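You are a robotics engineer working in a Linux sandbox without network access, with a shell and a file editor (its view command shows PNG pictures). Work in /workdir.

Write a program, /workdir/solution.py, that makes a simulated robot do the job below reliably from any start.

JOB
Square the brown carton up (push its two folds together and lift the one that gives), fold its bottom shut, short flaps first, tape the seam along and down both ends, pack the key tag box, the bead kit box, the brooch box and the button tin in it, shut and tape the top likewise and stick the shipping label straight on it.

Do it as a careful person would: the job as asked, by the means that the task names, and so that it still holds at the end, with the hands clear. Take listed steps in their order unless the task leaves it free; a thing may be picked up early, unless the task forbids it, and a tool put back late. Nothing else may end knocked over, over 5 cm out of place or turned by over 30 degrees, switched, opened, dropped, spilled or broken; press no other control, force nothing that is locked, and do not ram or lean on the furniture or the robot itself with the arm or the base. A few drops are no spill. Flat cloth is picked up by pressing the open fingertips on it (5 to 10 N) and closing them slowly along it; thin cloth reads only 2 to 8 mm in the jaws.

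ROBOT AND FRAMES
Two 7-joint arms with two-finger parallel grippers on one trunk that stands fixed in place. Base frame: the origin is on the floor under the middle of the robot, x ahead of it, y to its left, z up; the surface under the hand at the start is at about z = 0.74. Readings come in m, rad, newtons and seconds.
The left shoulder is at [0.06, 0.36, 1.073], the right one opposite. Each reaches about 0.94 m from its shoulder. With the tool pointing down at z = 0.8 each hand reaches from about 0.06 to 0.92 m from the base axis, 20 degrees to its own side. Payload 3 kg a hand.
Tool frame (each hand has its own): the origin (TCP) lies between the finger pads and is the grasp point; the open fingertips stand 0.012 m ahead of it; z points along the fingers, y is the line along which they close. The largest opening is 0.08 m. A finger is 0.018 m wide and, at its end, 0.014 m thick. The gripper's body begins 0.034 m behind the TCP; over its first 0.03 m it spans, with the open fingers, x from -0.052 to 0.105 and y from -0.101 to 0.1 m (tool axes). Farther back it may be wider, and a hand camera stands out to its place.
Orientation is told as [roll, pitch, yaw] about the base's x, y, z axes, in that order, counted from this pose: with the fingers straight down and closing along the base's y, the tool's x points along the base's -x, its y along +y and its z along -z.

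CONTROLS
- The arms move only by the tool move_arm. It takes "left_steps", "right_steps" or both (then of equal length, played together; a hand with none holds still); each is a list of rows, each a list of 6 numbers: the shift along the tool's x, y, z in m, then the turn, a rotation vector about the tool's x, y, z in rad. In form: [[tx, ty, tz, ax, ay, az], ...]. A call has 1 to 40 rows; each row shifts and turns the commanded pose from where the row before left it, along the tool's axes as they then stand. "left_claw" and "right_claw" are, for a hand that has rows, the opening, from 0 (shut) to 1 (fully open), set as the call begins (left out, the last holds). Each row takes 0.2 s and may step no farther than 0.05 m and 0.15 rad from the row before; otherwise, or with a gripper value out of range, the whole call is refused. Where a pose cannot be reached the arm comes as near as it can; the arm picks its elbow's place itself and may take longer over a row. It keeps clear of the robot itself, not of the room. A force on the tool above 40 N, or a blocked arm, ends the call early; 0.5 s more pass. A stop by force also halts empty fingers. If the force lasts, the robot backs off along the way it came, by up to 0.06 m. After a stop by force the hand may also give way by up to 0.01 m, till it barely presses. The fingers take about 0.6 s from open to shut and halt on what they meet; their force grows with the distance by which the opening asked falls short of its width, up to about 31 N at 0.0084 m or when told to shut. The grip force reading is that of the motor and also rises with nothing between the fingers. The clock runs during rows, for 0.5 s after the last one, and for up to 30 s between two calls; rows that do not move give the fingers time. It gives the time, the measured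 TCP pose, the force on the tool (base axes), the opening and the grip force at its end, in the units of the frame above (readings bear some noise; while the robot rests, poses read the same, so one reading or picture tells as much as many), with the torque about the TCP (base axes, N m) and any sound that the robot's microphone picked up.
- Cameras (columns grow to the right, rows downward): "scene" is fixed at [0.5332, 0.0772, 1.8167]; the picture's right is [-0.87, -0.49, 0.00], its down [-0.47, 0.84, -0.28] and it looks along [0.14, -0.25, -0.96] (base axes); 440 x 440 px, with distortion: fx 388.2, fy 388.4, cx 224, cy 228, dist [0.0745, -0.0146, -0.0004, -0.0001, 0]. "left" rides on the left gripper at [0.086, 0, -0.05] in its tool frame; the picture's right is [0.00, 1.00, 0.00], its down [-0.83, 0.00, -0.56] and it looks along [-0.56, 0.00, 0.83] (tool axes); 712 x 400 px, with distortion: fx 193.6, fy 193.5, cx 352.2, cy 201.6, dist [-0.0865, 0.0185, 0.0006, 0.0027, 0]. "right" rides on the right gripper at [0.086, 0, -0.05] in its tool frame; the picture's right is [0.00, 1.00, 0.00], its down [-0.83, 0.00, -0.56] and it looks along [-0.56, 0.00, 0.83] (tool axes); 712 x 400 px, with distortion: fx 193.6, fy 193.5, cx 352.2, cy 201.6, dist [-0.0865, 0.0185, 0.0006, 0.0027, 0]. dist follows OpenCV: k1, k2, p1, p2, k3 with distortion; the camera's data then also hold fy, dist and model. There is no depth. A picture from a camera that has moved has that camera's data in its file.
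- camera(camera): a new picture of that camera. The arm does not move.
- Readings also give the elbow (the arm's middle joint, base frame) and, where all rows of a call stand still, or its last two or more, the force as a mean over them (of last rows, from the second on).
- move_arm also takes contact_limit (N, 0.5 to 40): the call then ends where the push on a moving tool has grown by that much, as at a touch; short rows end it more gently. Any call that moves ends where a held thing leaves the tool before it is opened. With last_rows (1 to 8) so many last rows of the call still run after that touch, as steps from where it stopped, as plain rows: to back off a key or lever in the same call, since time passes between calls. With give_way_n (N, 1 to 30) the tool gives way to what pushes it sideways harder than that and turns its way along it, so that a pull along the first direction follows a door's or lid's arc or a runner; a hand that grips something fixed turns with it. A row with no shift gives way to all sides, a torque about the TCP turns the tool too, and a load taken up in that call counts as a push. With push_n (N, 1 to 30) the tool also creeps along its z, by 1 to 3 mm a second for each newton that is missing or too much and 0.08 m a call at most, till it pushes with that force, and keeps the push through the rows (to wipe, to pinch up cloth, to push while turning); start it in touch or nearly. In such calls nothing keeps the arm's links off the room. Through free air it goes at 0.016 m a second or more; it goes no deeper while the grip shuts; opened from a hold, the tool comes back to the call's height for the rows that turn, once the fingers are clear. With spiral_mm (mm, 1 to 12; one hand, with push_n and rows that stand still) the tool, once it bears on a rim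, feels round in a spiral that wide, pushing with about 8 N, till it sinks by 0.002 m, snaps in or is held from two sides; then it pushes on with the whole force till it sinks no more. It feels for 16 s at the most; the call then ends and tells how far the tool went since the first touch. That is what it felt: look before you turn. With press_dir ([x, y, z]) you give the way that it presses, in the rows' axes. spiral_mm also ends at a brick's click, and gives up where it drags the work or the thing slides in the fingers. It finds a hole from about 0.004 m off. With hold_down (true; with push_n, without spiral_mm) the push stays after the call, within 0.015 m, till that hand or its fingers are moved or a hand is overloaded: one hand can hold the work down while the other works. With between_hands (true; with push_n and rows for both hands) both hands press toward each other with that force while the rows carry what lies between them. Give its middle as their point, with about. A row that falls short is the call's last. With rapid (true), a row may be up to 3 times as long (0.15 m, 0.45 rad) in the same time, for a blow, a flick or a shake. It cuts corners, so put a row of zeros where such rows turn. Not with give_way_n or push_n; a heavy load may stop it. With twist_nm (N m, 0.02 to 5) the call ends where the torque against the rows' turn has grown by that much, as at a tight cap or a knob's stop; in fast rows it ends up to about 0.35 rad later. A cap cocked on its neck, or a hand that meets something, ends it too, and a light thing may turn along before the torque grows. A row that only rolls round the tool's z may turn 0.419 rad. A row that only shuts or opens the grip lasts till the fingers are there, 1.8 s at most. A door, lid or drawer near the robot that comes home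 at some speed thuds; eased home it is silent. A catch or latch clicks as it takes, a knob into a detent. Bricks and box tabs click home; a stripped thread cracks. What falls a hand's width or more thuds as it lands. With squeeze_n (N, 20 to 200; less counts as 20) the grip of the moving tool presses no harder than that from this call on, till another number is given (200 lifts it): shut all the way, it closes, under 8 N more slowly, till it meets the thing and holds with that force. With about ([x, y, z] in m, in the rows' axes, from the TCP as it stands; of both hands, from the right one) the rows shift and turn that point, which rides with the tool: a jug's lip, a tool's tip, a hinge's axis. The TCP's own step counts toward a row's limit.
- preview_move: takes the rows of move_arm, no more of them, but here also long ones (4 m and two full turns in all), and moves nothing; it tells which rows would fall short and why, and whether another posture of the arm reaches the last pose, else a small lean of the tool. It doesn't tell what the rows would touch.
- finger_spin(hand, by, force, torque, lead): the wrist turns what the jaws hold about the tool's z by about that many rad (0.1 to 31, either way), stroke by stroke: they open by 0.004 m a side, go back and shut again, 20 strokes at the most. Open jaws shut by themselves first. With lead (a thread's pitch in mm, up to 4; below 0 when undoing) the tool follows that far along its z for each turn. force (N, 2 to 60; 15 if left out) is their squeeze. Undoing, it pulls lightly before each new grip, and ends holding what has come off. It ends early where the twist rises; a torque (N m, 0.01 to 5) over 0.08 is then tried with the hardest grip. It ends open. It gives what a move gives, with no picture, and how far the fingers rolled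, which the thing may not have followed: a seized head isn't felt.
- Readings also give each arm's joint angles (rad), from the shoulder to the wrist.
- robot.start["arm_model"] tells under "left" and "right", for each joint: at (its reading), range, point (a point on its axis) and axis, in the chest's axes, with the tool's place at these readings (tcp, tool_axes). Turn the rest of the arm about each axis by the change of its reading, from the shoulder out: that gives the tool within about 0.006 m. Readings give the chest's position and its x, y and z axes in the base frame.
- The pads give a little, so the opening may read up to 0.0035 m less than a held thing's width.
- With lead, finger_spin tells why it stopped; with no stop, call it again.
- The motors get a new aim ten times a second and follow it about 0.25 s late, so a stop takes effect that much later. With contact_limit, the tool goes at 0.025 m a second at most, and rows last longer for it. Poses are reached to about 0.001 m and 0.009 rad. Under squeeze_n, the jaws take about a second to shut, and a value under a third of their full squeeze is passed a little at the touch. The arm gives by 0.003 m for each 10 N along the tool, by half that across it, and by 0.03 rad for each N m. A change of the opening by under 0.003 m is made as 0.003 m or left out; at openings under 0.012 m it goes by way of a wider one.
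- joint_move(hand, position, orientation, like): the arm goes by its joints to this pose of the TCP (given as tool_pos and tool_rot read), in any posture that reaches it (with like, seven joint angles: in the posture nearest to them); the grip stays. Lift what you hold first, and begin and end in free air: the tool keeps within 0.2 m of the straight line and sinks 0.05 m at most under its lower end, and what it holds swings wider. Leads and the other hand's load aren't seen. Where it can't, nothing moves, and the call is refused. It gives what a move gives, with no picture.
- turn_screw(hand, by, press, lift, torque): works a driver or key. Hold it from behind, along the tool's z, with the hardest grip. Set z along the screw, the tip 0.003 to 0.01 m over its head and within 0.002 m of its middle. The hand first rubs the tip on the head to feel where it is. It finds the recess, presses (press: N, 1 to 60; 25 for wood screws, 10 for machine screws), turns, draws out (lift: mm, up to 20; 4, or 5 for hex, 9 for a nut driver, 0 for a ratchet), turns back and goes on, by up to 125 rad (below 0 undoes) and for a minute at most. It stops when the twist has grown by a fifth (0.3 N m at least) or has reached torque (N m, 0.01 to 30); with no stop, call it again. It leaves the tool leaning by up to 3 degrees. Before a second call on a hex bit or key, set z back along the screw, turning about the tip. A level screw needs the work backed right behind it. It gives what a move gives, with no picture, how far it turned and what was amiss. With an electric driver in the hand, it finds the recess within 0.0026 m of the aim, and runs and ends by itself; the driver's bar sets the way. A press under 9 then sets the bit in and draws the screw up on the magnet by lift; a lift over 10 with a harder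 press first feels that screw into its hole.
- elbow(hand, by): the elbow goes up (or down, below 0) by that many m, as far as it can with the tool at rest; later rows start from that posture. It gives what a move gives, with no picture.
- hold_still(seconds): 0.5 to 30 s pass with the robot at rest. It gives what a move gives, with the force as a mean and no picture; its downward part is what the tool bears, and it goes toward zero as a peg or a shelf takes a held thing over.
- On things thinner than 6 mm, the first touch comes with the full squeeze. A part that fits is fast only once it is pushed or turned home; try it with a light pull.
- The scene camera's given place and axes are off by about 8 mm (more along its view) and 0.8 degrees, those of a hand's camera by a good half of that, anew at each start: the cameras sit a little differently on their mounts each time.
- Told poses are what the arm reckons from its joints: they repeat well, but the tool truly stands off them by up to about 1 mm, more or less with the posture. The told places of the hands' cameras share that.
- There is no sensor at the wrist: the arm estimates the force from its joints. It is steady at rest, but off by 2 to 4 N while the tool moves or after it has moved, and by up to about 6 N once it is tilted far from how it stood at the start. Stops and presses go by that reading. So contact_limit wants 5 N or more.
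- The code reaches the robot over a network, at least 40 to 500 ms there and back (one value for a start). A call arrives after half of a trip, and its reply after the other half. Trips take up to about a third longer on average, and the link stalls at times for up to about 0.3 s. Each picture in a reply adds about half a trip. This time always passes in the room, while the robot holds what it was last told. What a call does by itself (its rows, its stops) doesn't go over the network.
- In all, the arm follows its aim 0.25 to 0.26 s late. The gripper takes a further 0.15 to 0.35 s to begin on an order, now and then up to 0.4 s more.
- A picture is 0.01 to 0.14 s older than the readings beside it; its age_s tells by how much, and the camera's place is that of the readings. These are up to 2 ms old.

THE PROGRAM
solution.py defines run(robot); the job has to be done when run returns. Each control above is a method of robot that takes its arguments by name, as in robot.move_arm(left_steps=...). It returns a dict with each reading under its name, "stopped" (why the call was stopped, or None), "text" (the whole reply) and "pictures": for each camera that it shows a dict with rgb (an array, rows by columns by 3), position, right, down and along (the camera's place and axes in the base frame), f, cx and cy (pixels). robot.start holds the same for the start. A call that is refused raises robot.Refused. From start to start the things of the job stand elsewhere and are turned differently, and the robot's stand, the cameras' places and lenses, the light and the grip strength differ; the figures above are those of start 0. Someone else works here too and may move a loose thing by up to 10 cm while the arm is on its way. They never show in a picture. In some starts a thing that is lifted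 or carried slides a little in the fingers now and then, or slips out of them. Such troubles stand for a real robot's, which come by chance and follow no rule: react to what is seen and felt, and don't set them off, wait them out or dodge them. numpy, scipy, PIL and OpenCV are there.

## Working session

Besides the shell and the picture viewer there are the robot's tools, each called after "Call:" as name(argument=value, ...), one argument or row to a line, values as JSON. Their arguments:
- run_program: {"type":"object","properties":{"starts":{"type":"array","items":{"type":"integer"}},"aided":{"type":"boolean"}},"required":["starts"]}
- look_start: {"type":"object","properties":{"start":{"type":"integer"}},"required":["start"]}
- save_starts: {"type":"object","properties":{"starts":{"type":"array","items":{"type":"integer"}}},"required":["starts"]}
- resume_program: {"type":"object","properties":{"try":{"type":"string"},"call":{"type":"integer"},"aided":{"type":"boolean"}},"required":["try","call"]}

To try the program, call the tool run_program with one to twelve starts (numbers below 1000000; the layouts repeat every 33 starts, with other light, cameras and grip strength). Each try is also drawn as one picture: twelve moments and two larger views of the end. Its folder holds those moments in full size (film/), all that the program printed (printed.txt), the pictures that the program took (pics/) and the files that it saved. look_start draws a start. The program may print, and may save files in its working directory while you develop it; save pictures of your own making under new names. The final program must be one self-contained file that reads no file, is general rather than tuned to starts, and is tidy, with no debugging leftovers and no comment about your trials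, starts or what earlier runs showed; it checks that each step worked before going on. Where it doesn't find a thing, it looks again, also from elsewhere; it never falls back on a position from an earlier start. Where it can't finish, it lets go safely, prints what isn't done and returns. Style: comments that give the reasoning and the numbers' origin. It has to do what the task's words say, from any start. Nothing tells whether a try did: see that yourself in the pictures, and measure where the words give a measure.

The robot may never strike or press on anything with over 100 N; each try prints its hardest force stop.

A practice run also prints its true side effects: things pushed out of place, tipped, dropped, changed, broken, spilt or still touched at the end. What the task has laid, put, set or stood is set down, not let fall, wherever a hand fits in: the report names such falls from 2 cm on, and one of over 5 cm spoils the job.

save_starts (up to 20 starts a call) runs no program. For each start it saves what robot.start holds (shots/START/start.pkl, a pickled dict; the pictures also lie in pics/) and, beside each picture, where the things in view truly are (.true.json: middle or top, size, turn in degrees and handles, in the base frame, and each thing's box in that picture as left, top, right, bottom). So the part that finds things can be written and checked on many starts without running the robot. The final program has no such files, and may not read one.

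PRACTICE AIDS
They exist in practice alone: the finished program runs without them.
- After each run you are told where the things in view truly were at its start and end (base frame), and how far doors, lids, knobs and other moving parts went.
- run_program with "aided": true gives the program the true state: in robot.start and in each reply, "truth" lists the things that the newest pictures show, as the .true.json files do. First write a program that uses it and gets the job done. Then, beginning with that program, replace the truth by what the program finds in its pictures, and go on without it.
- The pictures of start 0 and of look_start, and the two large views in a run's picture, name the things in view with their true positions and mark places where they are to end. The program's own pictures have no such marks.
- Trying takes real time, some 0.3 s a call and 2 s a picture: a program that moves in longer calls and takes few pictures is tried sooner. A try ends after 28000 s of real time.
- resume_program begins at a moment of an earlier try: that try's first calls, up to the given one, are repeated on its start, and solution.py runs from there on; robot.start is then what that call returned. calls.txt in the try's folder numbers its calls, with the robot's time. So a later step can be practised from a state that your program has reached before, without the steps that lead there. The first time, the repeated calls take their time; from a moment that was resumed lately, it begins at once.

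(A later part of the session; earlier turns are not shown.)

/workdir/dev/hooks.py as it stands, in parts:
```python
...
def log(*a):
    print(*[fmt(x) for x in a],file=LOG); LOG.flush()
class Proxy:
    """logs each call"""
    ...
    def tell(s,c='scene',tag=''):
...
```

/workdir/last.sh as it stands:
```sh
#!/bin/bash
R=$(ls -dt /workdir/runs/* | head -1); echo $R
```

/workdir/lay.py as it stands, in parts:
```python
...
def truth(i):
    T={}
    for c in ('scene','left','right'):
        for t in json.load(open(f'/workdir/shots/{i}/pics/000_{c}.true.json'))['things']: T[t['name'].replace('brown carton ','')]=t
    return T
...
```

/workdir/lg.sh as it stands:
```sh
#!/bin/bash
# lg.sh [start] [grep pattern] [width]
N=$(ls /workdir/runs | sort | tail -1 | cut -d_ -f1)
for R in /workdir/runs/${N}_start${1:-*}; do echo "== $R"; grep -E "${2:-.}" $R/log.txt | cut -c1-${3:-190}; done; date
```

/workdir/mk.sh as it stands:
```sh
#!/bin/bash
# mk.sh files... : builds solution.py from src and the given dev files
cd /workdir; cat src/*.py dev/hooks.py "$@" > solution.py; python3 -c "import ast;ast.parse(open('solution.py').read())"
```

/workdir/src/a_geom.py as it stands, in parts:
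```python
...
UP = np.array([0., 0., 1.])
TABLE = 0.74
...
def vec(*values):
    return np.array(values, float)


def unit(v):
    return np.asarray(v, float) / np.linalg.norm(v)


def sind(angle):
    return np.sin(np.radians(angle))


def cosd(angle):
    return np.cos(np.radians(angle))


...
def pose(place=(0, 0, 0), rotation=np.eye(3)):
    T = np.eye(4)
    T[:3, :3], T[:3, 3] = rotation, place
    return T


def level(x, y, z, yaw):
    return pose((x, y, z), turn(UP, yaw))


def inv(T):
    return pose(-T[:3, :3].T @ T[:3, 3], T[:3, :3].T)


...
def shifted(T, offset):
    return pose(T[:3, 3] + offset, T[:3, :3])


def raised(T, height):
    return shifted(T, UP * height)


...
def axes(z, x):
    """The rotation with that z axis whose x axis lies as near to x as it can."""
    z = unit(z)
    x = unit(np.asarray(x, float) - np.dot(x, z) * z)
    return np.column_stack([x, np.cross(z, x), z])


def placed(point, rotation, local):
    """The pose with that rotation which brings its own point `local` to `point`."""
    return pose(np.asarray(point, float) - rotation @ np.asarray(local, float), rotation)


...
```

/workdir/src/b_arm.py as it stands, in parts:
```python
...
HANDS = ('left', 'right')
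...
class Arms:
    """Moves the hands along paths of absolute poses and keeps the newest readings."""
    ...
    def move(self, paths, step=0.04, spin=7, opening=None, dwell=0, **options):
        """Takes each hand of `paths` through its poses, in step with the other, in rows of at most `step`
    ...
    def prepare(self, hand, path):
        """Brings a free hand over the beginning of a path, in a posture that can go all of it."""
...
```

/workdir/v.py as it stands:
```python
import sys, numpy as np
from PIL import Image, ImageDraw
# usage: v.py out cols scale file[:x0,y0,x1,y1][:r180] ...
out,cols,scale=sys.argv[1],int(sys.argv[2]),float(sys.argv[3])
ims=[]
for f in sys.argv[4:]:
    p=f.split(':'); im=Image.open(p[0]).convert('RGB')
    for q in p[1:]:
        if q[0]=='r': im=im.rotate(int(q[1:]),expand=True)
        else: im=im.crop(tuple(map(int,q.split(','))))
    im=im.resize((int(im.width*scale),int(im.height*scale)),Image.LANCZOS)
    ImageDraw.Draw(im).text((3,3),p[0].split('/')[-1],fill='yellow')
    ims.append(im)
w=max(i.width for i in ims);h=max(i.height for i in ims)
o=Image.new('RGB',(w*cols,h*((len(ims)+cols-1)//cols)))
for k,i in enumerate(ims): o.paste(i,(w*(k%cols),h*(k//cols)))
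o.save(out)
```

Call:
run_program(
  starts=[15],
  aided=true,
)

```text
start 15: the program ran to its end; ended at 48 s after 46 calls; force stops 0; side effects: none; picture: runs/044_start15/film.png
truly, at the start (base frame, m): brown carton middle [0.623, -0.202, 0.742], turned -93.0 degrees; key tag box middle [0.573, 0.063, 0.754], turned 80.0 degrees; brown carton inside top [0.578, -0.2, 0.818], turned -93.0 degrees; bead kit box middle [0.567, 0.178, 0.757], turned 12.0 degrees; brooch box middle [0.735, 0.208, 0.756], turned -22.0 degrees; button tin middle [0.725, 0.06, 0.754], turned 59.0 degrees; shipping label middle [0.835, 0.037, 0.815], turned -117.0 degrees; brown carton left wall middle [0.624, -0.167, 0.748], turned to 2.0 degrees (shut 90.0, open 0.0); brown carton left bottom flap middle [0.539, -0.163, 0.748], turned to 0.0 degrees (shut 90.0, open 0.0); brown carton front bottom flap middle [0.534, -0.198, 0.742], turned to 0.0 degrees (shut 90.0, open 0.0); brown carton back wall middle [0.616, -0.351, 0.751], turned to 178.0 degrees (shut 90.0, open 0.0); brown carton left top flap middle [0.709, -0.17, 0.748], turned to 0.0 degrees (shut 90.0, open 0.0); brown carton front top flap middle [0.711, -0.205, 0.742], turned to 0.0 degrees (shut 90.0, open 0.0); brown carton back bottom flap middle [0.527, -0.347, 0.751], turned to 0.0 degrees (shut 90.0, open 0.0); brown carton back top flap middle [0.705, -0.355, 0.751], turned to 0.0 degrees (shut 90.0, open 0.0); brown carton right wall middle [0.614, -0.387, 0.744], turned to 2.0 degrees (shut 90.0, open 0.0)
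truly, at the end (base frame, m): brown carton middle [0.625, -0.198, 0.742], turned -93.0 degrees; key tag box middle [0.573, 0.063, 0.754], turned 80.0 degrees; brown carton inside top [0.58, -0.195, 0.818], turned -93.0 degrees; bead kit box middle [0.567, 0.178, 0.757], turned 12.0 degrees; brooch box middle [0.735, 0.208, 0.756], turned -22.0 degrees; button tin middle [0.725, 0.06, 0.754], turned 59.0 degrees; shipping label middle [0.835, 0.037, 0.815], turned -117.0 degrees; brown carton left wall middle [0.627, -0.163, 0.752], turned to 4.8 degrees (shut 90.0, open 0.0); brown carton left bottom flap middle [0.542, -0.158, 0.752], turned to 0.2 degrees (shut 90.0, open 0.0); brown carton left top flap middle [0.711, -0.168, 0.752], turned to 0.2 degrees (shut 90.0, open 0.0); brown carton front bottom flap middle [0.536, -0.193, 0.742], turned to 0.1 degrees (shut 90.0, open 0.0); brown carton front top flap middle [0.713, -0.203, 0.742], turned to 0.0 degrees (shut 90.0, open 0.0); brown carton right wall middle [0.614, -0.383, 0.748], turned to 4.8 degrees (shut 90.0, open 0.0); brown carton back wall middle [0.616, -0.347, 0.758], turned to 175.2 degrees (shut 90.0, open 0.0); brown carton right top flap middle [0.698, -0.388, 0.748], turned to 0.4 degrees (shut 90.0, open 0.0); red tape gun middle [0.72, -0.591, 0.769], turned -4.0 degrees
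truly, parts that move: brown carton left wall turns from 90 (shut) to 0 (open) degrees: 2 at the start, 2 to 70.9 on the way, 4.8 at the end; brown carton left bottom flap turns from 90 (shut) to 0 (open) degrees: 0 at the start, 0 to 0.2 on the way, 0.2 at the end; brown carton front bottom flap turns from 90 (shut) to 0 (open) degrees: 0 at the start, 0 to 0.1 on the way, 0.1 at the end; brown carton back wall turns from 90 (shut) to 0 (open) degrees: 178 at the start, 109.1 to 178 on the way, 175.2 at the end; brown carton left top flap turns from 90 (shut) to 0 (open) degrees: 0 at the start, 0 to 0.2 on the way, 0.2 at the end; brown carton front top flap turns from 90 (shut) to 0 (open) degrees: 0 at the start, 0 to 0 on the way, 0 at the end; brown carton back bottom flap turns from 90 (shut) to 0 (open) degrees: 0 at the start, 0 to 0.1 on the way, 0.1 at the end; brown carton back top flap turns from 90 (shut) to 0 (open) degrees: 0 at the start, 0 to 0.1 on the way, 0.1 at the end
```

```bash
cd /workdir && ./lg.sh | sed -E 's/[a-z][tb]f=-?0 //g; s/ gun .*//; s/ w0.0400//g'
```

```text
== /workdir/runs/044_start15
#1 t4  L [0.572 -0.027 1.1] F[-0.6 -0.1 0] w0.0800 
#2 t7  R [0.608 -0.484 1.101] F[0.6 1 1.6] w0.0800 
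#3 t9  L [0.63 -0.071 0.832] F[-0.3 1.7 -0.9] R [0.608 -0.484 0.831] F[0.2 1.6 1.9] 
#4 t11  L [0.629 -0.07 0.752] F[-1.4 1 -2.1] R [0.608 -0.483 0.753] F[-0.7 -0.1 2.3] 
#5 t13  L [0.63 -0.084 0.752] F[0.2 4.7 0] R [0.609 -0.471 0.753] F[1.2 -2.9 0.2] 
#6 t15  L [0.629 -0.085 0.791] F[0.6 4.8 -1.8] R [0.609 -0.47 0.752] F[0 -2.3 -0.7] 
#7 t16  L [0.632 -0.086 0.789] F[0.7 23.1 -0.3] R [0.609 -0.47 0.752] F[-2.4 -19.6 -0.1] 
  TRUTH#8  bw=178 lw=2 carton [0.624, -0.203, 0.765] yaw -93.0 tilt 5
#9 t17  L [0.632 -0.086 0.789] F[1.7 27.1 0] R [0.608 -0.47 0.752] F[-1.9 -23.9 -0.8] 
  TRUTH#10  bw=178 lw=2 carton [0.625, -0.203, 0.764] yaw -93.0 tilt 5
#11 t18  L [0.632 -0.086 0.789] F[1.8 29.4 1] R [0.608 -0.47 0.753] F[-2.4 -25.8 -0.6] 
  TRUTH#12  bw=170 lw=10 carton [0.625, -0.203, 0.758] yaw -93.0 tilt 8
#13 t19  L [0.633 -0.087 0.789] F[1.3 33.2 1.6] R [0.609 -0.47 0.753] F[-2.6 -30.8 -0.8] 
  TRUTH#14  bw=169 lw=11 carton [0.625, -0.203, 0.758] yaw -94.0 tilt 8
#15 t21  L [0.633 -0.088 0.808] F[0.4 28.9 4.2] R [0.609 -0.467 0.767] F[-3.6 -29.6 3.3] 
  TRUTH#16  bw=159 lw=21 carton [0.625, -0.203, 0.768] yaw -93.0 tilt 14
#17 t23  L [0.632 -0.091 0.822] F[0.3 23.3 3.8] R [0.61 -0.464 0.785] F[-0.3 -20.9 4.5] 
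  TRUTH#18  bw=148 lw=32 carton [0.625, -0.204, 0.775] yaw -93.0 tilt 18
#19 t25  L [0.63 -0.096 0.819] F[1.5 8.1 -1.3] R [0.61 -0.457 0.821] F[-0.1 -7.1 2] 
  TRUTH#20  bw=134 lw=46 carton [0.623, -0.211, 0.773] yaw -93.0 tilt 17
#21 t27  L [0.628 -0.114 0.855] F[2.1 3.5 -1] R [0.61 -0.44 0.856] F[-0.7 -2.1 -0.4] 
  TRUTH#22  bw=109 lw=71 carton [0.622, -0.223, 0.793] yaw -93.0 tilt 26
#23 t29  L [0.626 -0.134 0.877] F[0.6 1.6 -1.7] R [0.612 -0.42 0.879] F[0.2 0.6 2.6] >> heard: thud
  TRUTH#24  bw=155 lw=25 rw=25 carton [0.625, -0.199, 0.742] yaw -94.0 tilt 0
#25 t31  L [0.626 -0.155 0.892] F[-1 0 -1.9] R [0.613 -0.397 0.895] F[0.4 0.9 1.9] 
  TRUTH#26  bw=155 lw=25 rw=25 carton [0.625, -0.199, 0.742] yaw -94.0 tilt 0
#27 t32  L [0.624 -0.166 0.896] F[-1.2 0.8 -1.2] R [0.613 -0.384 0.901] F[-0.4 -0.3 0.8] 
  TRUTH#28  bw=155 lw=25 rw=25 carton [0.625, -0.199, 0.742] yaw -94.0 tilt 0
#29 t34  L [0.625 -0.173 0.897] F[-1 1.4 -0.7] R [0.614 -0.378 0.904] F[-0.8 0.7 2.4] 
  TRUTH#30  bw=155 lw=25 rw=25 carton [0.625, -0.199, 0.742] yaw -94.0 tilt 0
#31 t35  L [0.623 -0.179 0.896] F[-1.1 2 0.1] R [0.614 -0.372 0.904] F[0.2 0.3 1.3] 
  TRUTH#32  bw=155 lw=25 rw=25 carton [0.625, -0.199, 0.742] yaw -94.0 tilt 0
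#33 t36  L [0.623 -0.183 0.896] F[-1.5 2.9 -0.6] R [0.614 -0.367 0.904] F[0.1 -0.8 1.4] 
  TRUTH#34  bw=155 lw=25 rw=25 carton [0.625, -0.199, 0.742] yaw -94.0 tilt 0
#35 t37  L [0.623 -0.187 0.895] F[-0.9 2 -2.5] R [0.614 -0.364 0.904] F[2.1 0 1.8] 
  TRUTH#36  bw=155 lw=25 rw=25 carton [0.625, -0.199, 0.742] yaw -94.0 tilt 0
#37 t38  L [0.623 -0.191 0.894] F[-0.6 2.3 -2.9] R [0.615 -0.36 0.903] F[0.4 -0.2 1] 
  TRUTH#38  bw=155 lw=25 rw=25 carton [0.625, -0.199, 0.742] yaw -94.0 tilt 0
#39 t41  L [0.624 -0.189 0.837] F[-1.8 3.4 -1.6] R [0.611 -0.422 0.905] F[0.2 2.3 2.6] 
  TRUTH#40  bw=155 lw=25 rw=25 carton [0.625, -0.199, 0.742] yaw -94.0 tilt 0
#41 t43  L [0.623 -0.202 0.771] F[0.2 2 -1] R [0.61 -0.458 0.905] F[0.5 0.7 0.8] 
  TRUTH#42  bw=176 lw=4 rw=4 carton [0.624, -0.2, 0.742] yaw -93.0 tilt 0
#43 t46  L [0.624 -0.181 0.771] F[0.1 1.8 -0.4] R [0.608 -0.487 0.925] F[0.6 1.6 0.7] 
  TRUTH#44  bw=175 lw=5 rw=5 carton [0.625, -0.198, 0.742] yaw -93.0 tilt 0
#45 t48  L [0.626 -0.132 0.971] F[-0.1 3.2 -1.8] R [0.608 -0.487 1.025] F[0.5 1.7 1.7] 
  TRUTH#46  bw=175 lw=5 rw=5 carton [0.625, -0.198, 0.742] yaw -93.0 tilt 0
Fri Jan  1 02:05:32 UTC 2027
```

```bash
cd /workdir && cat > dev/x2.py <<'E'
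LEN,WID,HGT,FLAP,CARD=0.22,0.15,0.101,0.075,0.0035
def both(P): return {h:[p[h] for p in P] for h in HANDS}
def fold_hands(C,theta,alpha,xa,press,lap=0.0035,tl=0,tr=0,deep=0):
    B=vec(xa+0.222*cosd(alpha),0,CARD)
    A=B+vec(-0.222*cosd(alpha),0,0.222*sind(alpha)); w=vec(cosd(theta-alpha),0,sind(theta-alpha)); K=B+0.15*w
    pa=A+vec(press-CARD*sind(theta),0,0); pc=K+vec(-press+CARD*sind(theta),0,CARD*sind(tr)*0.6)-deep*w
    Rl=axes((sind(tl),0,-cosd(tl)),(-1,0,0)); Rr=axes((sind(tr),0,-cosd(tr)),(1,0,0))
    pa=pa+vec(0,0,0.018*sind(tl)-0.0035+0.0002*tl/5)
    return {'left':C@placed(pa,Rl,(-0.009,0,0.012)),'right':C@placed(pc,Rr,(-0.009,0,0.012-lap))}
def run(robot):
    r=Proxy(robot); b=Arms(r)
    t=r.truth['brown carton']; C=level(*t['centre'][:2],TABLE,t['yaw'])
    def xa(theta): return -0.111+0.075*(1-cosd(min(theta,90)))
    def st(theta,press=0.003,alpha=0,deep=0):
        return fold_hands(C,theta,alpha,xa(theta),press,np.interp(theta,(40,70),(0.0035,0.009)),np.clip(theta-50,0,34),np.interp(theta,(35,75),(0,44)),deep)
    flat=lambda p:st(0,p)
    pre={h:raised(T,0.08) for h,T in flat(-0.012).items()}
    main=[st(a) for a in range(20,136,5)]
    b.prepare('left',[pre['left'],flat(0)['left']]+both(main[:13])['left'])
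    b.prepare('right',[pre['right'],flat(0)['right']]+both(main)['right'])
    b.move(pre,opening={'left':0.04,'right':0.04})
    b.move(flat(-0.012),step=0.012)
    b.move(flat(0.007),step=0.004)
    def lifted(p):
        H=flat(p); H['left']=shifted(H['left'],UP*0.04+C[:3,0]*0.002); return H
    b.move(lifted(0.007),step=0.006); r.tell()
    b.move(lifted(0.018),step=0.003); r.tell()
    def press(a): return max(0.004,0.018-0.075*(1-cosd(a))*1.1)
    b.move(both([st(14,press(14),10),st(18,press(18),5),st(22,press(22),0)]),step=0.006); r.tell()
    for seg in ((26,30,35),(40,45,50),(55,60,65),(70,75,80)):
        b.move(both([st(a,press(a)) for a in seg]),step=0.01,spin=3); r.tell()
    b.move({'right':st(82,0.002,deep=0.004)['right']},step=0.003); r.tell()
    b.move({'right':st(82,0.002,deep=0.008)['right']},step=0.003); r.tell()
    L=b.aim['left']
    b.move({'left':[shifted(L,-C[:3,0]*0.02+UP*0.01),shifted(L,-C[:3,0]*0.13+UP*0.2)]},step=0.02); r.tell()
    for seg,d in (((86,90,95),0.008),((100,105,110),0.007),((115,120,125),0.005),((130,),0.004),((135,),0.004),((138,),0.004),((141,),0.004)):
        b.move({'right':[st(a,0.002,deep=d)['right'] for a in seg]},step=0.008); r.tell()
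    b.move({'right':[st(a,0.0,deep=0.003)['right'] for a in range(130,99,-5)]},step=0.012); r.tell()
    b.move({'right':[st(a,0.0,deep=0.002)['right'] for a in range(95,79,-5)]},step=0.012); r.tell()
    b.move({'right':shifted(b.aim['right'],C[:3,0]*0.03+UP*0.06)},step=0.01); r.tell()
E
./mk.sh dev/x2.py; cat > lq.sh <<'E'
#!/bin/bash
/workdir/lg.sh "$@" | sed -E 's/[a-z][tb]f=-?0 //g; s/ gun \[.*//; s/ w0.0(400|800)//g; s/ yaw/ y/; s/carton/C/; s/, /,/g'
E
chmod +x lq.sh
```

```text
(no output)
```

Call:
run_program(
  starts=[15],
  aided=true,
)

```text
start 15: the program crashed; ended at 36 s after 26 calls; force stops 1, the hardest at 40 N; side effects: none; picture: runs/045_start15/film.png
truly, at the start (base frame, m): brown carton middle [0.623, -0.202, 0.742], turned -93.0 degrees; key tag box middle [0.573, 0.063, 0.754], turned 80.0 degrees; brown carton inside top [0.578, -0.2, 0.818], turned -93.0 degrees; bead kit box middle [0.567, 0.178, 0.757], turned 12.0 degrees; brooch box middle [0.735, 0.208, 0.756], turned -22.0 degrees; button tin middle [0.725, 0.06, 0.754], turned 59.0 degrees; shipping label middle [0.835, 0.037, 0.815], turned -117.0 degrees; brown carton left wall middle [0.624, -0.167, 0.748], turned to 2.0 degrees (shut 90.0, open 0.0); brown carton left bottom flap middle [0.539, -0.163, 0.748], turned to 0.0 degrees (shut 90.0, open 0.0); brown carton front bottom flap middle [0.534, -0.198, 0.742], turned to 0.0 degrees (shut 90.0, open 0.0); brown carton back wall middle [0.616, -0.351, 0.751], turned to 178.0 degrees (shut 90.0, open 0.0); brown carton left top flap middle [0.709, -0.17, 0.748], turned to 0.0 degrees (shut 90.0, open 0.0); brown carton front top flap middle [0.711, -0.205, 0.742], turned to 0.0 degrees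 (shut 90.0, open 0.0); brown carton back bottom flap middle [0.527, -0.347, 0.751], turned to 0.0 degrees (shut 90.0, open 0.0); brown carton back top flap middle [0.705, -0.355, 0.751], turned to 0.0 degrees (shut 90.0, open 0.0); brown carton right wall middle [0.614, -0.387, 0.744], turned to 2.0 degrees (shut 90.0, open 0.0)
truly, at the end (base frame, m): brown carton middle [0.622, -0.196, 0.742], turned -92.0 degrees; key tag box middle [0.573, 0.063, 0.754], turned 80.0 degrees; brown carton inside top [0.578, -0.194, 0.818], turned -92.0 degrees; bead kit box middle [0.567, 0.178, 0.757], turned 12.0 degrees; brooch box middle [0.735, 0.208, 0.756], turned -22.0 degrees; button tin middle [0.725, 0.06, 0.754], turned 59.0 degrees; shipping label middle [0.835, 0.037, 0.815], turned -117.0 degrees; brown carton back wall middle [0.618, -0.317, 0.833], turned to 144.2 degrees (shut 90.0, open 0.0); brown carton right wall middle [0.616, -0.368, 0.786], turned to 35.8 degrees (shut 90.0, open 0.0); brown carton back bottom flap middle [0.529, -0.314, 0.833], turned to 0.0 degrees (shut 90.0, open 0.0); brown carton back top flap middle [0.707, -0.321, 0.833], turned to 0.0 degrees (shut 90.0, open 0.0); brown carton right bottom flap middle [0.531, -0.365, 0.786], turned to -0.0 degrees (shut 90.0, open 0.0); brown carton right top flap middle [0.701, -0.371, 0.786], turned to 0.0 degrees (shut 90.0, open 0.0); brown carton left wall middle [0.624, -0.146, 0.789], turned to 35.8 degrees (shut 90.0, open 0.0); brown carton left top flap middle [0.709, -0.149, 0.789], turned to -0.0 degrees (shut 90.0, open 0.0); brown carton left bottom flap middle [0.539, -0.143, 0.789], turned to -0.0 degrees (shut 90.0, open 0.0)
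truly, parts that move: brown carton left wall turns from 90 (shut) to 0 (open) degrees: 2 at the start, 2 to 81.6 on the way, 35.8 at the end; brown carton left bottom flap turns from 90 (shut) to 0 (open) degrees: 0 at the start, 0 to 0 on the way, -0 at the end; brown carton front bottom flap turns from 90 (shut) to 0 (open) degrees: 0 at the start, 0 to 0 on the way, 0 at the end; brown carton back wall turns from 90 (shut) to 0 (open) degrees: 178 at the start, 98.4 to 178 on the way, 144.2 at the end; brown carton left top flap turns from 90 (shut) to 0 (open) degrees: 0 at the start, 0 to 0 on the way, -0 at the end; brown carton front top flap turns from 90 (shut) to 0 (open) degrees: 0 at the start, 0 to 0 on the way, 0 at the end; brown carton back bottom flap turns from 90 (shut) to 0 (open) degrees: 0 at the start, 0 to 0 on the way, 0 at the end; brown carton back top flap turns from 90 (shut) to 0 (open) degrees: 0 at the start, 0 to 0 on the way, 0 at the end
Traceback (most recent call last):
  File "solution.py", line 395, in run
    b.move({'right':[st(a,0.002,deep=d)['right'] for a in seg]},step=0.008); r.tell()
    ~~~~~~^^^^^^^^^^^^^^^^^^^^^^^^^^^^^^^^^^^^^^^^^^^^^^^^^^^^^^^^^^^^^^^^^
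  File "solution.py", line 277, in move
    raise Trouble(stopped)
<run_path>.Trouble: stopped in row 4 (right hand): the force on the tool passed its limit at 40 N (the readings are from after the stop); the commanded pose is now the measured one
```

```bash
cd /workdir && ./lq.sh
```

```text
== /workdir/runs/045_start15
#1 t4  L [0.572 -0.026 1.1] F[-0.2 0.8 -1.5] 
#2 t7  R [0.608 -0.483 1.101] F[1.9 1.7 1.2] 
#3 t10  L [0.63 -0.069 0.832] F[-0.6 1.4 -0.7] R [0.608 -0.484 0.832] F[-0.1 0.7 1.3] 
#4 t12  L [0.63 -0.07 0.753] F[0.3 1 -1.6] R [0.608 -0.484 0.752] F[0.2 0.8 1.4] 
#5 t14  L [0.63 -0.084 0.753] F[0.2 12.4 2.3] R [0.609 -0.47 0.753] F[0.2 -10.7 2.4] 
#6 t16  L [0.631 -0.086 0.791] F[0.4 12.7 0.5] R [0.609 -0.471 0.752] F[-1 -11.7 0.6] 
  TRUTH#7  bw=178 lw=2 C [0.623,-0.203,0.768] y -93.0 tilt 6
#8 t17  L [0.634 -0.087 0.791] F[1 33.4 2.6] R [0.608 -0.47 0.754] F[-2.4 -30.6 0.7] 
  TRUTH#9  bw=168 lw=12 C [0.625,-0.203,0.76] y -94.0 tilt 10
#10 t20  L [0.631 -0.09 0.754] F[0.1 18.5 6.1] R [0.61 -0.463 0.812] F[0 -14.3 6.1] 
  TRUTH#11  bw=154 lw=26 C [0.623,-0.209,0.742] y -93.0 tilt 0
#12 t21  L [0.629 -0.096 0.754] F[0.9 4.8 1.3] R [0.609 -0.458 0.838] F[0.8 -2.5 2.3] 
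  TRUTH#13  bw=146 lw=34 C [0.622,-0.216,0.744] y -93.0 tilt 1
#14 t23  L [0.628 -0.108 0.753] F[0.2 6.2 -2] R [0.61 -0.444 0.868] F[-1.7 -4.3 3] 
  TRUTH#15  bw=131 lw=49 rw=49 C [0.621,-0.229,0.744] y -93.0 tilt 1
#16 t25  L [0.627 -0.123 0.756] F[0 4.3 -4.4] R [0.612 -0.425 0.89] F[0.1 -3.1 2.3] 
  TRUTH#17  bw=113 lw=67 rw=67 C [0.619,-0.247,0.744] y -93.0 tilt 1
#18 t27  L [0.626 -0.14 0.757] F[-1.5 4.6 -1.8] R [0.613 -0.405 0.901] F[-0.6 -0.9 1.9] 
  TRUTH#19  bw=99 lw=81 rw=81 C [0.62,-0.266,0.742] y -93.0 tilt 0
#20 t28  R [0.613 -0.404 0.901] F[-1.6 -2.2 9.1] 
  TRUTH#21  bw=98 lw=82 rw=82 C [0.62,-0.266,0.742] y -93.0 tilt 0
#22 t30  R [0.613 -0.404 0.901] F[-4.4 -3.6 19.9] 
  TRUTH#23  bw=98 lw=82 rw=82 C [0.62,-0.266,0.742] y -93.0 tilt 0
#24 t34  L [0.633 -0.011 0.956] F[-1.2 1.3 -1.1] 
  TRUTH#25  bw=98 lw=82 rw=82 C [0.62,-0.266,0.742] y -93.0 tilt 0
#26 t36  R [0.615 -0.382 0.9] F[-0.4 -0.5 2.7] >> stopped in row 4 (right hand): the force on the tool passed its limit at 40 N (the readings are from after the stop); the commanded 
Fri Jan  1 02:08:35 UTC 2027
```

View /workdir/runs/045_start15/film.png

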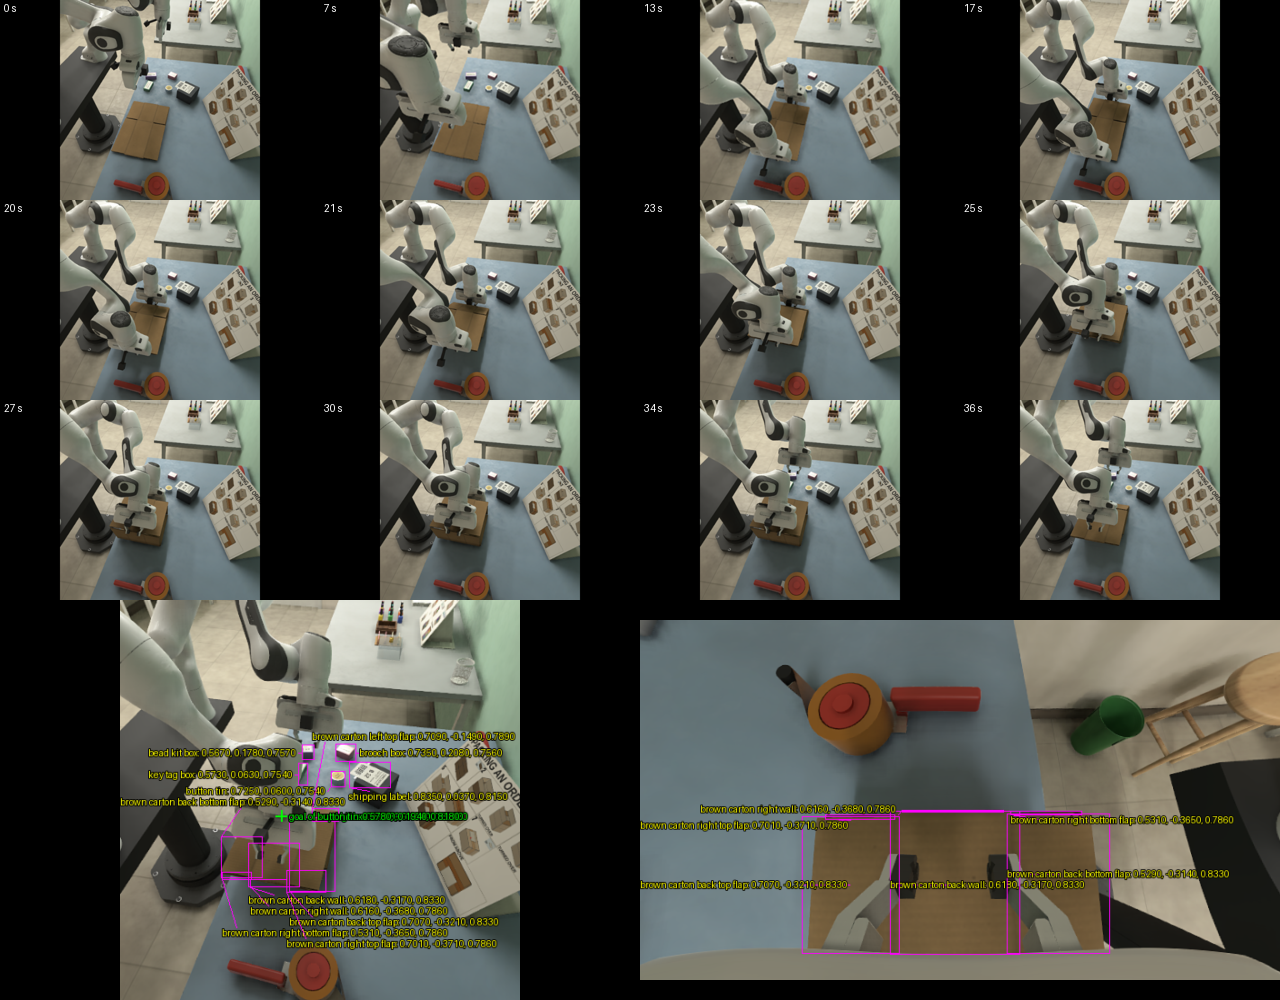

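```bash
cd /workdir && cat > dev/x3.py <<'E'
def run(robot):
    r=Proxy(robot); b=Arms(r)
    ex=vec(cosd(-93),sind(-93),0)
    b.aim['right']=raised(b.aim['right'],-0.007)
    T=b.aim['right']
    for k in range(1,9):
        b.move({'right':shifted(T,-ex*0.003*k)},step=0.003); r.tell(); log(b.now['right_torque'])
E
./mk.sh dev/x3.py
```

```text
(no output)
```

Call:
resume_program(
  try="045_start15",
  call=24,
  aided=true,
)

```text
start 15: the program ran to its end; ended at 42 s after 16 calls; force stops 0; side effects: none; picture: runs/046_start15/film.png
truly, at the start (base frame, m): brown carton middle [0.623, -0.202, 0.742], turned -93.0 degrees; key tag box middle [0.573, 0.063, 0.754], turned 80.0 degrees; brown carton inside top [0.578, -0.2, 0.818], turned -93.0 degrees; bead kit box middle [0.567, 0.178, 0.757], turned 12.0 degrees; brooch box middle [0.735, 0.208, 0.756], turned -22.0 degrees; button tin middle [0.725, 0.06, 0.754], turned 59.0 degrees; shipping label middle [0.835, 0.037, 0.815], turned -117.0 degrees; brown carton left wall middle [0.624, -0.167, 0.748], turned to 2.0 degrees (shut 90.0, open 0.0); brown carton left bottom flap middle [0.539, -0.163, 0.748], turned to 0.0 degrees (shut 90.0, open 0.0); brown carton front bottom flap middle [0.534, -0.198, 0.742], turned to 0.0 degrees (shut 90.0, open 0.0); brown carton back wall middle [0.616, -0.351, 0.751], turned to 178.0 degrees (shut 90.0, open 0.0); brown carton left top flap middle [0.709, -0.17, 0.748], turned to 0.0 degrees (shut 90.0, open 0.0); brown carton front top flap middle [0.711, -0.205, 0.742], turned to 0.0 degrees (shut 90.0, open 0.0); brown carton back bottom flap middle [0.527, -0.347, 0.751], turned to 0.0 degrees (shut 90.0, open 0.0); brown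 carton back top flap middle [0.705, -0.355, 0.751], turned to 0.0 degrees (shut 90.0, open 0.0); brown carton right wall middle [0.614, -0.387, 0.744], turned to 2.0 degrees (shut 90.0, open 0.0)
truly, at the end (base frame, m): brown carton middle [0.622, -0.195, 0.742], turned -93.0 degrees; key tag box middle [0.573, 0.063, 0.754], turned 80.0 degrees; brown carton inside top [0.578, -0.193, 0.818], turned -93.0 degrees; bead kit box middle [0.567, 0.178, 0.757], turned 12.0 degrees; brooch box middle [0.735, 0.208, 0.756], turned -22.0 degrees; button tin middle [0.725, 0.06, 0.754], turned 59.0 degrees; shipping label middle [0.835, 0.037, 0.815], turned -117.0 degrees; brown carton back wall middle [0.617, -0.316, 0.834], turned to 144.1 degrees (shut 90.0, open 0.0); brown carton right wall middle [0.614, -0.367, 0.786], turned to 35.9 degrees (shut 90.0, open 0.0); brown carton back top flap middle [0.705, -0.32, 0.834], turned to 0.0 degrees (shut 90.0, open 0.0); brown carton back bottom flap middle [0.528, -0.312, 0.834], turned to 0.0 degrees (shut 90.0, open 0.0); brown carton right top flap middle [0.699, -0.37, 0.786], turned to 0.0 degrees (shut 90.0, open 0.0); brown carton right bottom flap middle [0.529, -0.362, 0.786], turned to -0.0 degrees (shut 90.0, open 0.0); brown carton left wall middle [0.625, -0.144, 0.789], turned to 35.9 degrees (shut 90.0, open 0.0); brown carton left top flap middle [0.71, -0.148, 0.789], turned to -0.0 degrees (shut 90.0, open 0.0); brown carton left bottom flap middle [0.54, -0.14, 0.789], turned to -0.0 degrees (shut 90.0, open 0.0)
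truly, parts that move: brown carton left wall turns from 90 (shut) to 0 (open) degrees: 2 at the start, 2 to 85.7 on the way, 35.9 at the end; brown carton left bottom flap turns from 90 (shut) to 0 (open) degrees: 0 at the start, 0 to 0 on the way, -0 at the end; brown carton front bottom flap turns from 90 (shut) to 0 (open) degrees: 0 at the start, 0 to 0 on the way, 0 at the end; brown carton back wall turns from 90 (shut) to 0 (open) degrees: 178 at the start, 94.3 to 178 on the way, 144.1 at the end; brown carton left top flap turns from 90 (shut) to 0 (open) degrees: 0 at the start, 0 to 0 on the way, -0 at the end; brown carton front top flap turns from 90 (shut) to 0 (open) degrees: 0 at the start, 0 to 0.3 on the way, 0.3 at the end; brown carton back bottom flap turns from 90 (shut) to 0 (open) degrees: 0 at the start, 0 to 0 on the way, 0 at the end; brown carton back top flap turns from 90 (shut) to 0 (open) degrees: 0 at the start, 0 to 0 on the way, 0 at the end
```

```bash
cd /workdir && ./lq.sh
```

```text
== /workdir/runs/046_start15
#1 t35  R [0.613 -0.401 0.901] F[-3.1 -4.1 19.7] 
  TRUTH#2  bw=97 lw=83 rw=83 C [0.62,-0.266,0.742] y -93.0 tilt 0
[-0.14,0.08,0.07]
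#3 t36  R [0.614 -0.397 0.902] F[-2 -3.3 21.6] 
  TRUTH#4  bw=96 lw=84 rw=84 C [0.62,-0.266,0.742] y -93.0 tilt 0
[-0.11,0.24,-0.06]
#5 t36  R [0.614 -0.393 0.902] F[-2.8 -2.6 23.5] 
  TRUTH#6  bw=94 lw=86 rw=86 C [0.62,-0.265,0.742] y -93.0 tilt 0
[-0.2,0.19,-0.12]
#7 t38  R [0.613 -0.391 0.893] F[-0.2 -0.9 2.6] 
  TRUTH#8  bw=143 lw=37 rw=37 C [0.622,-0.195,0.742] y -93.0 tilt 0
[0.01,-0.02,0.02]
#9 t39  R [0.613 -0.388 0.893] F[-0.5 -1.2 1.5] 
  TRUTH#10  bw=144 lw=36 rw=36 C [0.622,-0.195,0.742] y -93.0 tilt 0
[-0.04,-0.09,0.03]
#11 t40  R [0.614 -0.385 0.894] F[0.7 -0.7 1.5] 
  TRUTH#12  bw=144 lw=36 rw=36 C [0.622,-0.195,0.742] y -93.0 tilt 0
[-0.05,0.0,-0.01]
#13 t41  R [0.613 -0.382 0.894] F[-0.3 -0.3 0.2] 
  TRUTH#14  bw=144 lw=36 rw=36 C [0.622,-0.195,0.742] y -93.0 tilt 0
[-0.16,-0.08,0.04]
#15 t42  R [0.614 -0.378 0.894] F[-0.9 0.1 0.7] 
  TRUTH#16  bw=144 lw=36 rw=36 C [0.622,-0.195,0.742] y -93.0 tilt 0
[-0.07,-0.16,0.04]
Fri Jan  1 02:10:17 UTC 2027
```

```bash
cd /workdir && cat > dev/x3.py <<'E'
CAM=pose((0.086,0,-0.05),np.column_stack([(0,1,0),(-0.829,0,-0.559),(-0.559,0,0.829)]))
def eye(place,target,top):
    z=unit(np.asarray(target)-place); d=-unit(np.asarray(top,float)-np.dot(top,z)*z)
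    return pose(place,np.column_stack([np.cross(d,z),d,z]))@inv(CAM)
def run(robot):
    r=Proxy(robot); b=Arms(r)
    ex=vec(cosd(-93),sind(-93),0)
    b.aim['right']=raised(b.aim['right'],-0.007)
    T=b.aim['right']
    for k in range(1,11):
        b.move({'right':shifted(T,-ex*0.0015*k)},step=0.003); r.tell('right'); log(b.now['right_torque'],b.now['right_tool_pos'],b.now['right_tool_rot'])
E
./mk.sh dev/x3.py
```

```text
(no output)
```

Call:
resume_program(
  try="045_start15",
  call=24,
  aided=true,
)

```text
start 15: the program ran to its end; ended at 44 s after 20 calls; force stops 0; side effects: order carton right is still touched; order carton back is still touched; picture: runs/047_start15/film.png
truly, at the start (base frame, m): brown carton middle [0.623, -0.202, 0.742], turned -93.0 degrees; key tag box middle [0.573, 0.063, 0.754], turned 80.0 degrees; brown carton inside top [0.578, -0.2, 0.818], turned -93.0 degrees; bead kit box middle [0.567, 0.178, 0.757], turned 12.0 degrees; brooch box middle [0.735, 0.208, 0.756], turned -22.0 degrees; button tin middle [0.725, 0.06, 0.754], turned 59.0 degrees; shipping label middle [0.835, 0.037, 0.815], turned -117.0 degrees; brown carton left wall middle [0.624, -0.167, 0.748], turned to 2.0 degrees (shut 90.0, open 0.0); brown carton left bottom flap middle [0.539, -0.163, 0.748], turned to 0.0 degrees (shut 90.0, open 0.0); brown carton front bottom flap middle [0.534, -0.198, 0.742], turned to 0.0 degrees (shut 90.0, open 0.0); brown carton back wall middle [0.616, -0.351, 0.751], turned to 178.0 degrees (shut 90.0, open 0.0); brown carton left top flap middle [0.709, -0.17, 0.748], turned to 0.0 degrees (shut 90.0, open 0.0); brown carton front top flap middle [0.711, -0.205, 0.742], turned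 to 0.0 degrees (shut 90.0, open 0.0); brown carton back bottom flap middle [0.527, -0.347, 0.751], turned to 0.0 degrees (shut 90.0, open 0.0); brown carton back top flap middle [0.705, -0.355, 0.751], turned to 0.0 degrees (shut 90.0, open 0.0); brown carton right wall middle [0.614, -0.387, 0.744], turned to 2.0 degrees (shut 90.0, open 0.0)
truly, at the end (base frame, m): brown carton middle [0.621, -0.254, 0.742], turned -93.0 degrees; key tag box middle [0.573, 0.063, 0.754], turned 80.0 degrees; bead kit box middle [0.567, 0.178, 0.757], turned 12.0 degrees; brooch box middle [0.735, 0.208, 0.756], turned -22.0 degrees; button tin middle [0.725, 0.06, 0.754], turned 59.0 degrees; shipping label middle [0.835, 0.037, 0.815], turned -117.0 degrees; brown carton right wall middle [0.615, -0.373, 0.818], turned to 84.4 degrees (shut 90.0, open 0.0); brown carton right top flap middle [0.7, -0.377, 0.818], turned to 0.0 degrees (shut 90.0, open 0.0); brown carton right bottom flap middle [0.53, -0.368, 0.818], turned to -0.0 degrees (shut 90.0, open 0.0); brown carton back wall middle [0.621, -0.268, 0.895], turned to 95.6 degrees (shut 90.0, open 0.0); brown carton back top flap middle [0.709, -0.273, 0.895], turned to 0.0 degrees (shut 90.0, open 0.0); brown carton back bottom flap middle [0.532, -0.264, 0.895], turned to 0.0 degrees (shut 90.0, open 0.0); brown carton left wall middle [0.627, -0.149, 0.819], turned to 84.4 degrees (shut 90.0, open 0.0); brown carton left bottom flap middle [0.542, -0.145, 0.819], turned to -0.0 degrees (shut 90.0, open 0.0); brown carton left top flap middle [0.712, -0.154, 0.819], turned to -0.0 degrees (shut 90.0, open 0.0); brown carton front top flap middle [0.71, -0.259, 0.742], turned to 0.3 degrees (shut 90.0, open 0.0)
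truly, parts that move: brown carton left wall turns from 90 (shut) to 0 (open) degrees: 2 at the start, 2 to 86.8 on the way, 84.4 at the end; brown carton left bottom flap turns from 90 (shut) to 0 (open) degrees: 0 at the start, 0 to 0 on the way, -0 at the end; brown carton front bottom flap turns from 90 (shut) to 0 (open) degrees: 0 at the start, 0 to 0 on the way, 0 at the end; brown carton back wall turns from 90 (shut) to 0 (open) degrees: 178 at the start, 93.2 to 178 on the way, 95.6 at the end; brown carton left top flap turns from 90 (shut) to 0 (open) degrees: 0 at the start, 0 to 0 on the way, -0 at the end; brown carton front top flap turns from 90 (shut) to 0 (open) degrees: 0 at the start, 0 to 0.3 on the way, 0.3 at the end; brown carton back bottom flap turns from 90 (shut) to 0 (open) degrees: 0 at the start, 0 to 0 on the way, 0 at the end; brown carton back top flap turns from 90 (shut) to 0 (open) degrees: 0 at the start, 0 to 0 on the way, 0 at the end
```

```bash
cd /workdir && ./lq.sh; R=$(./last.sh); ls $R/pics/*.png; python3 v.py tmp/a.png 3 1.3 $(for f in $(ls $R/pics/*right.png | head -9); do echo $f:160,150,560,400; done)
```

```text
== /workdir/runs/047_start15
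#1 t35  R [0.613 -0.402 0.901] F[-3.3 -4.2 19.6] 
  TRUTH#2  bw=98 lw=82 rw=82 C [0.62,-0.266,0.742] y -93.0 tilt 0
[-0.18,0.19,0.04] [0.6132,-0.4021,0.9009] [0.004,0.765,1.52]
#3 t36  R [0.613 -0.401 0.901] F[-3.2 -3.4 20.8] 
  TRUTH#4  bw=97 lw=83 rw=83 C [0.62,-0.266,0.742] y -93.0 tilt 0
[-0.19,0.26,0.05] [0.6134,-0.4007,0.9012] [0.004,0.765,1.52]
#5 t36  R [0.614 -0.399 0.901] F[-2.9 -2.4 20.8] 
  TRUTH#6  bw=97 lw=83 rw=83 C [0.62,-0.265,0.742] y -93.0 tilt 0
[-0.23,0.21,-0.04] [0.6137,-0.3992,0.9013] [0.004,0.765,1.52]
#7 t38  R [0.614 -0.397 0.902] F[-3.9 -2.3 24.2] 
  TRUTH#8  bw=96 lw=84 rw=84 C [0.62,-0.265,0.742] y -93.0 tilt 0
[-0.17,0.15,0.03] [0.6138,-0.3971,0.9015] [0.004,0.765,1.52]
#9 t39  R [0.614 -0.395 0.902] F[-3 -4.3 23.3] 
  TRUTH#10  bw=95 lw=85 rw=85 C [0.62,-0.265,0.742] y -93.0 tilt 0
[-0.01,0.04,0.09] [0.6139,-0.3949,0.9018] [0.004,0.763,1.52]
#11 t40  R [0.614 -0.394 0.902] F[-3 -4.8 22.3] 
  TRUTH#12  bw=95 lw=85 rw=85 C [0.62,-0.265,0.742] y -93.0 tilt 0
[0.02,0.13,0.09] [0.614,-0.3938,0.9019] [0.004,0.763,1.52]
#13 t40  R [0.614 -0.392 0.902] F[-2 -3.6 22] 
  TRUTH#14  bw=94 lw=86 rw=86 C [0.62,-0.265,0.742] y -93.0 tilt 0
[-0.04,0.13,0.06] [0.6141,-0.3922,0.9019] [0.004,0.763,1.52]
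#15 t42  R [0.614 -0.39 0.902] F[-1.4 -2.9 22.2] 
  TRUTH#16  bw=93 lw=87 rw=87 C [0.62,-0.265,0.742] y -93.0 tilt 0
[0.06,0.11,0.01] [0.6143,-0.3902,0.9016] [0.002,0.763,1.52]
#17 t42  R [0.614 -0.389 0.899] F[0.7 -2.1 16.4] 
  TRUTH#18  bw=96 lw=84 rw=84 C [0.621,-0.254,0.742] y -93.0 tilt 0
[0.05,0.05,-0.08] [0.6145,-0.3886,0.899] [-0.002,0.76,1.518]
#19 t44  R [0.615 -0.387 0.899] F[-0.9 -2.9 17.8] 
  TRUTH#20  bw=96 lw=84 rw=84 C [0.621,-0.254,0.742] y -93.0 tilt 0
[0.13,-0.01,0.01] [0.6147,-0.3872,0.8991] [-0.002,0.757,1.519]
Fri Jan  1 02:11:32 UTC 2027
/workdir/runs/047_start15/pics/032_right.png
/workdir/runs/047_start15/pics/035_right.png
/workdir/runs/047_start15/pics/037_right.png
/workdir/runs/047_start15/pics/039_right.png
/workdir/runs/047_start15/pics/041_right.png
/workdir/runs/047_start15/pics/043_right.png
/workdir/runs/047_start15/pics/045_right.png
/workdir/runs/047_start15/pics/048_right.png
/workdir/runs/047_start15/pics/050_right.png
/workdir/runs/047_start15/pics/052_right.png
```

View /workdir/tmp/a.png

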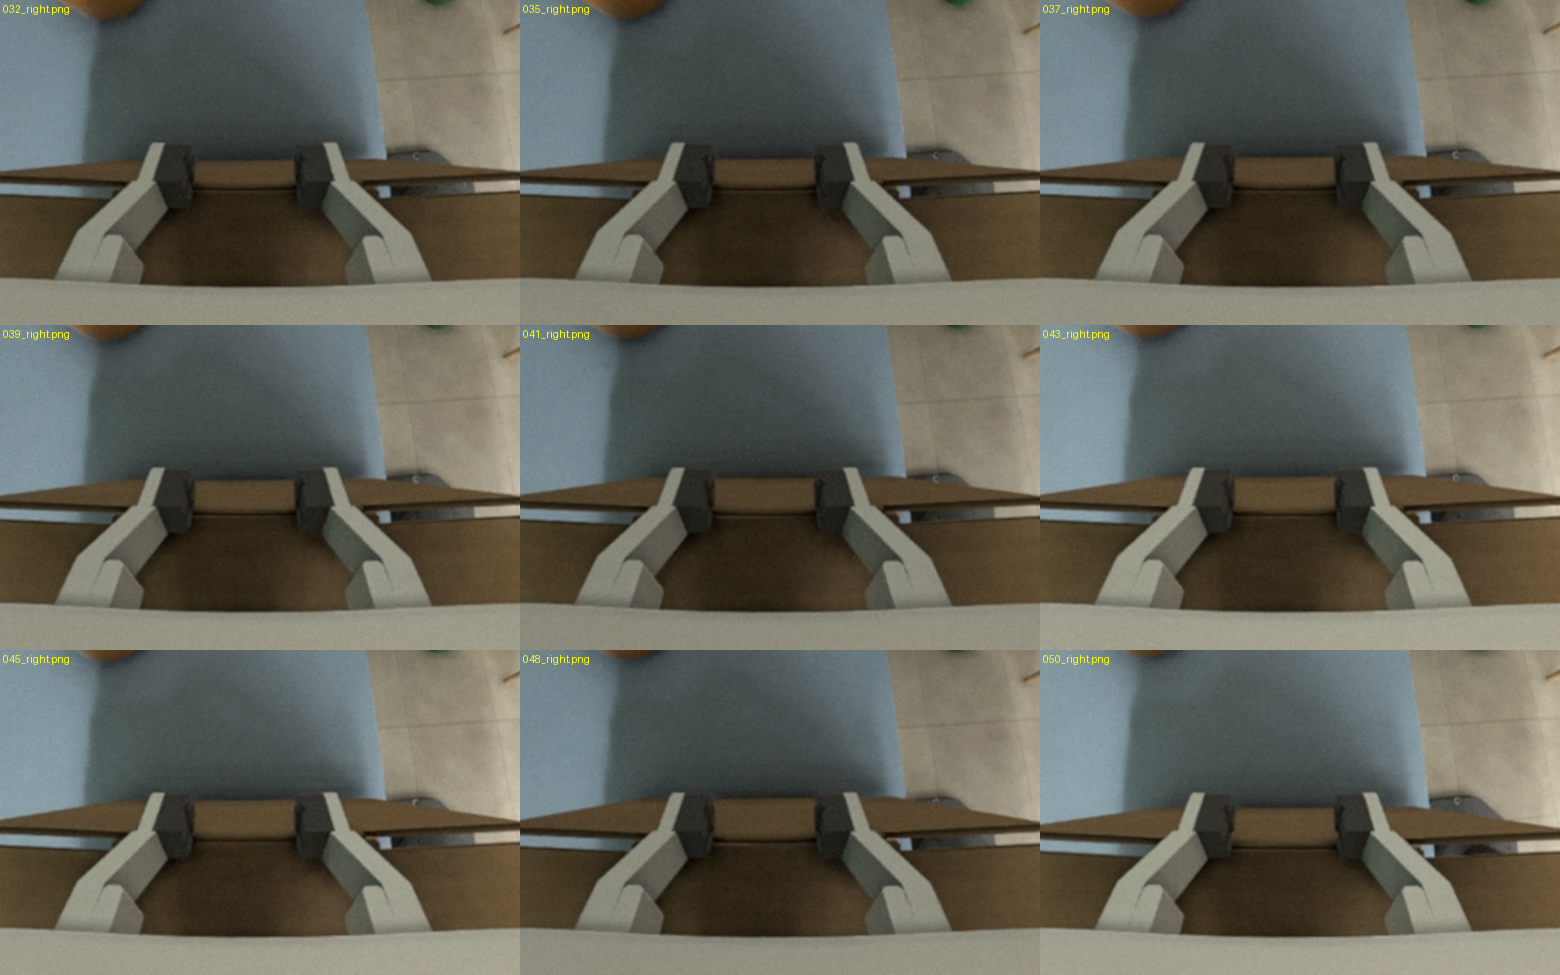

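```bash
cd /workdir && cat > dev/x3.py <<'E'
def run(robot):
    r=Proxy(robot); b=Arms(r)
    ex=vec(cosd(-93),sind(-93),0)
    b.aim['right']=raised(b.aim['right'],-0.0035)
    T=b.aim['right']
    for a in (83,85,87,89,91,93,96,100,105,110,115,120,125,130,135,138):
        T2=shifted(T,ex*0.15*(cosd(a)-cosd(82))+UP*0.15*(sind(a)-sind(82)))
        b.move({'right':T2},step=0.004); r.tell('scene')
E
./mk.sh dev/x3.py
```

```text
(no output)
```

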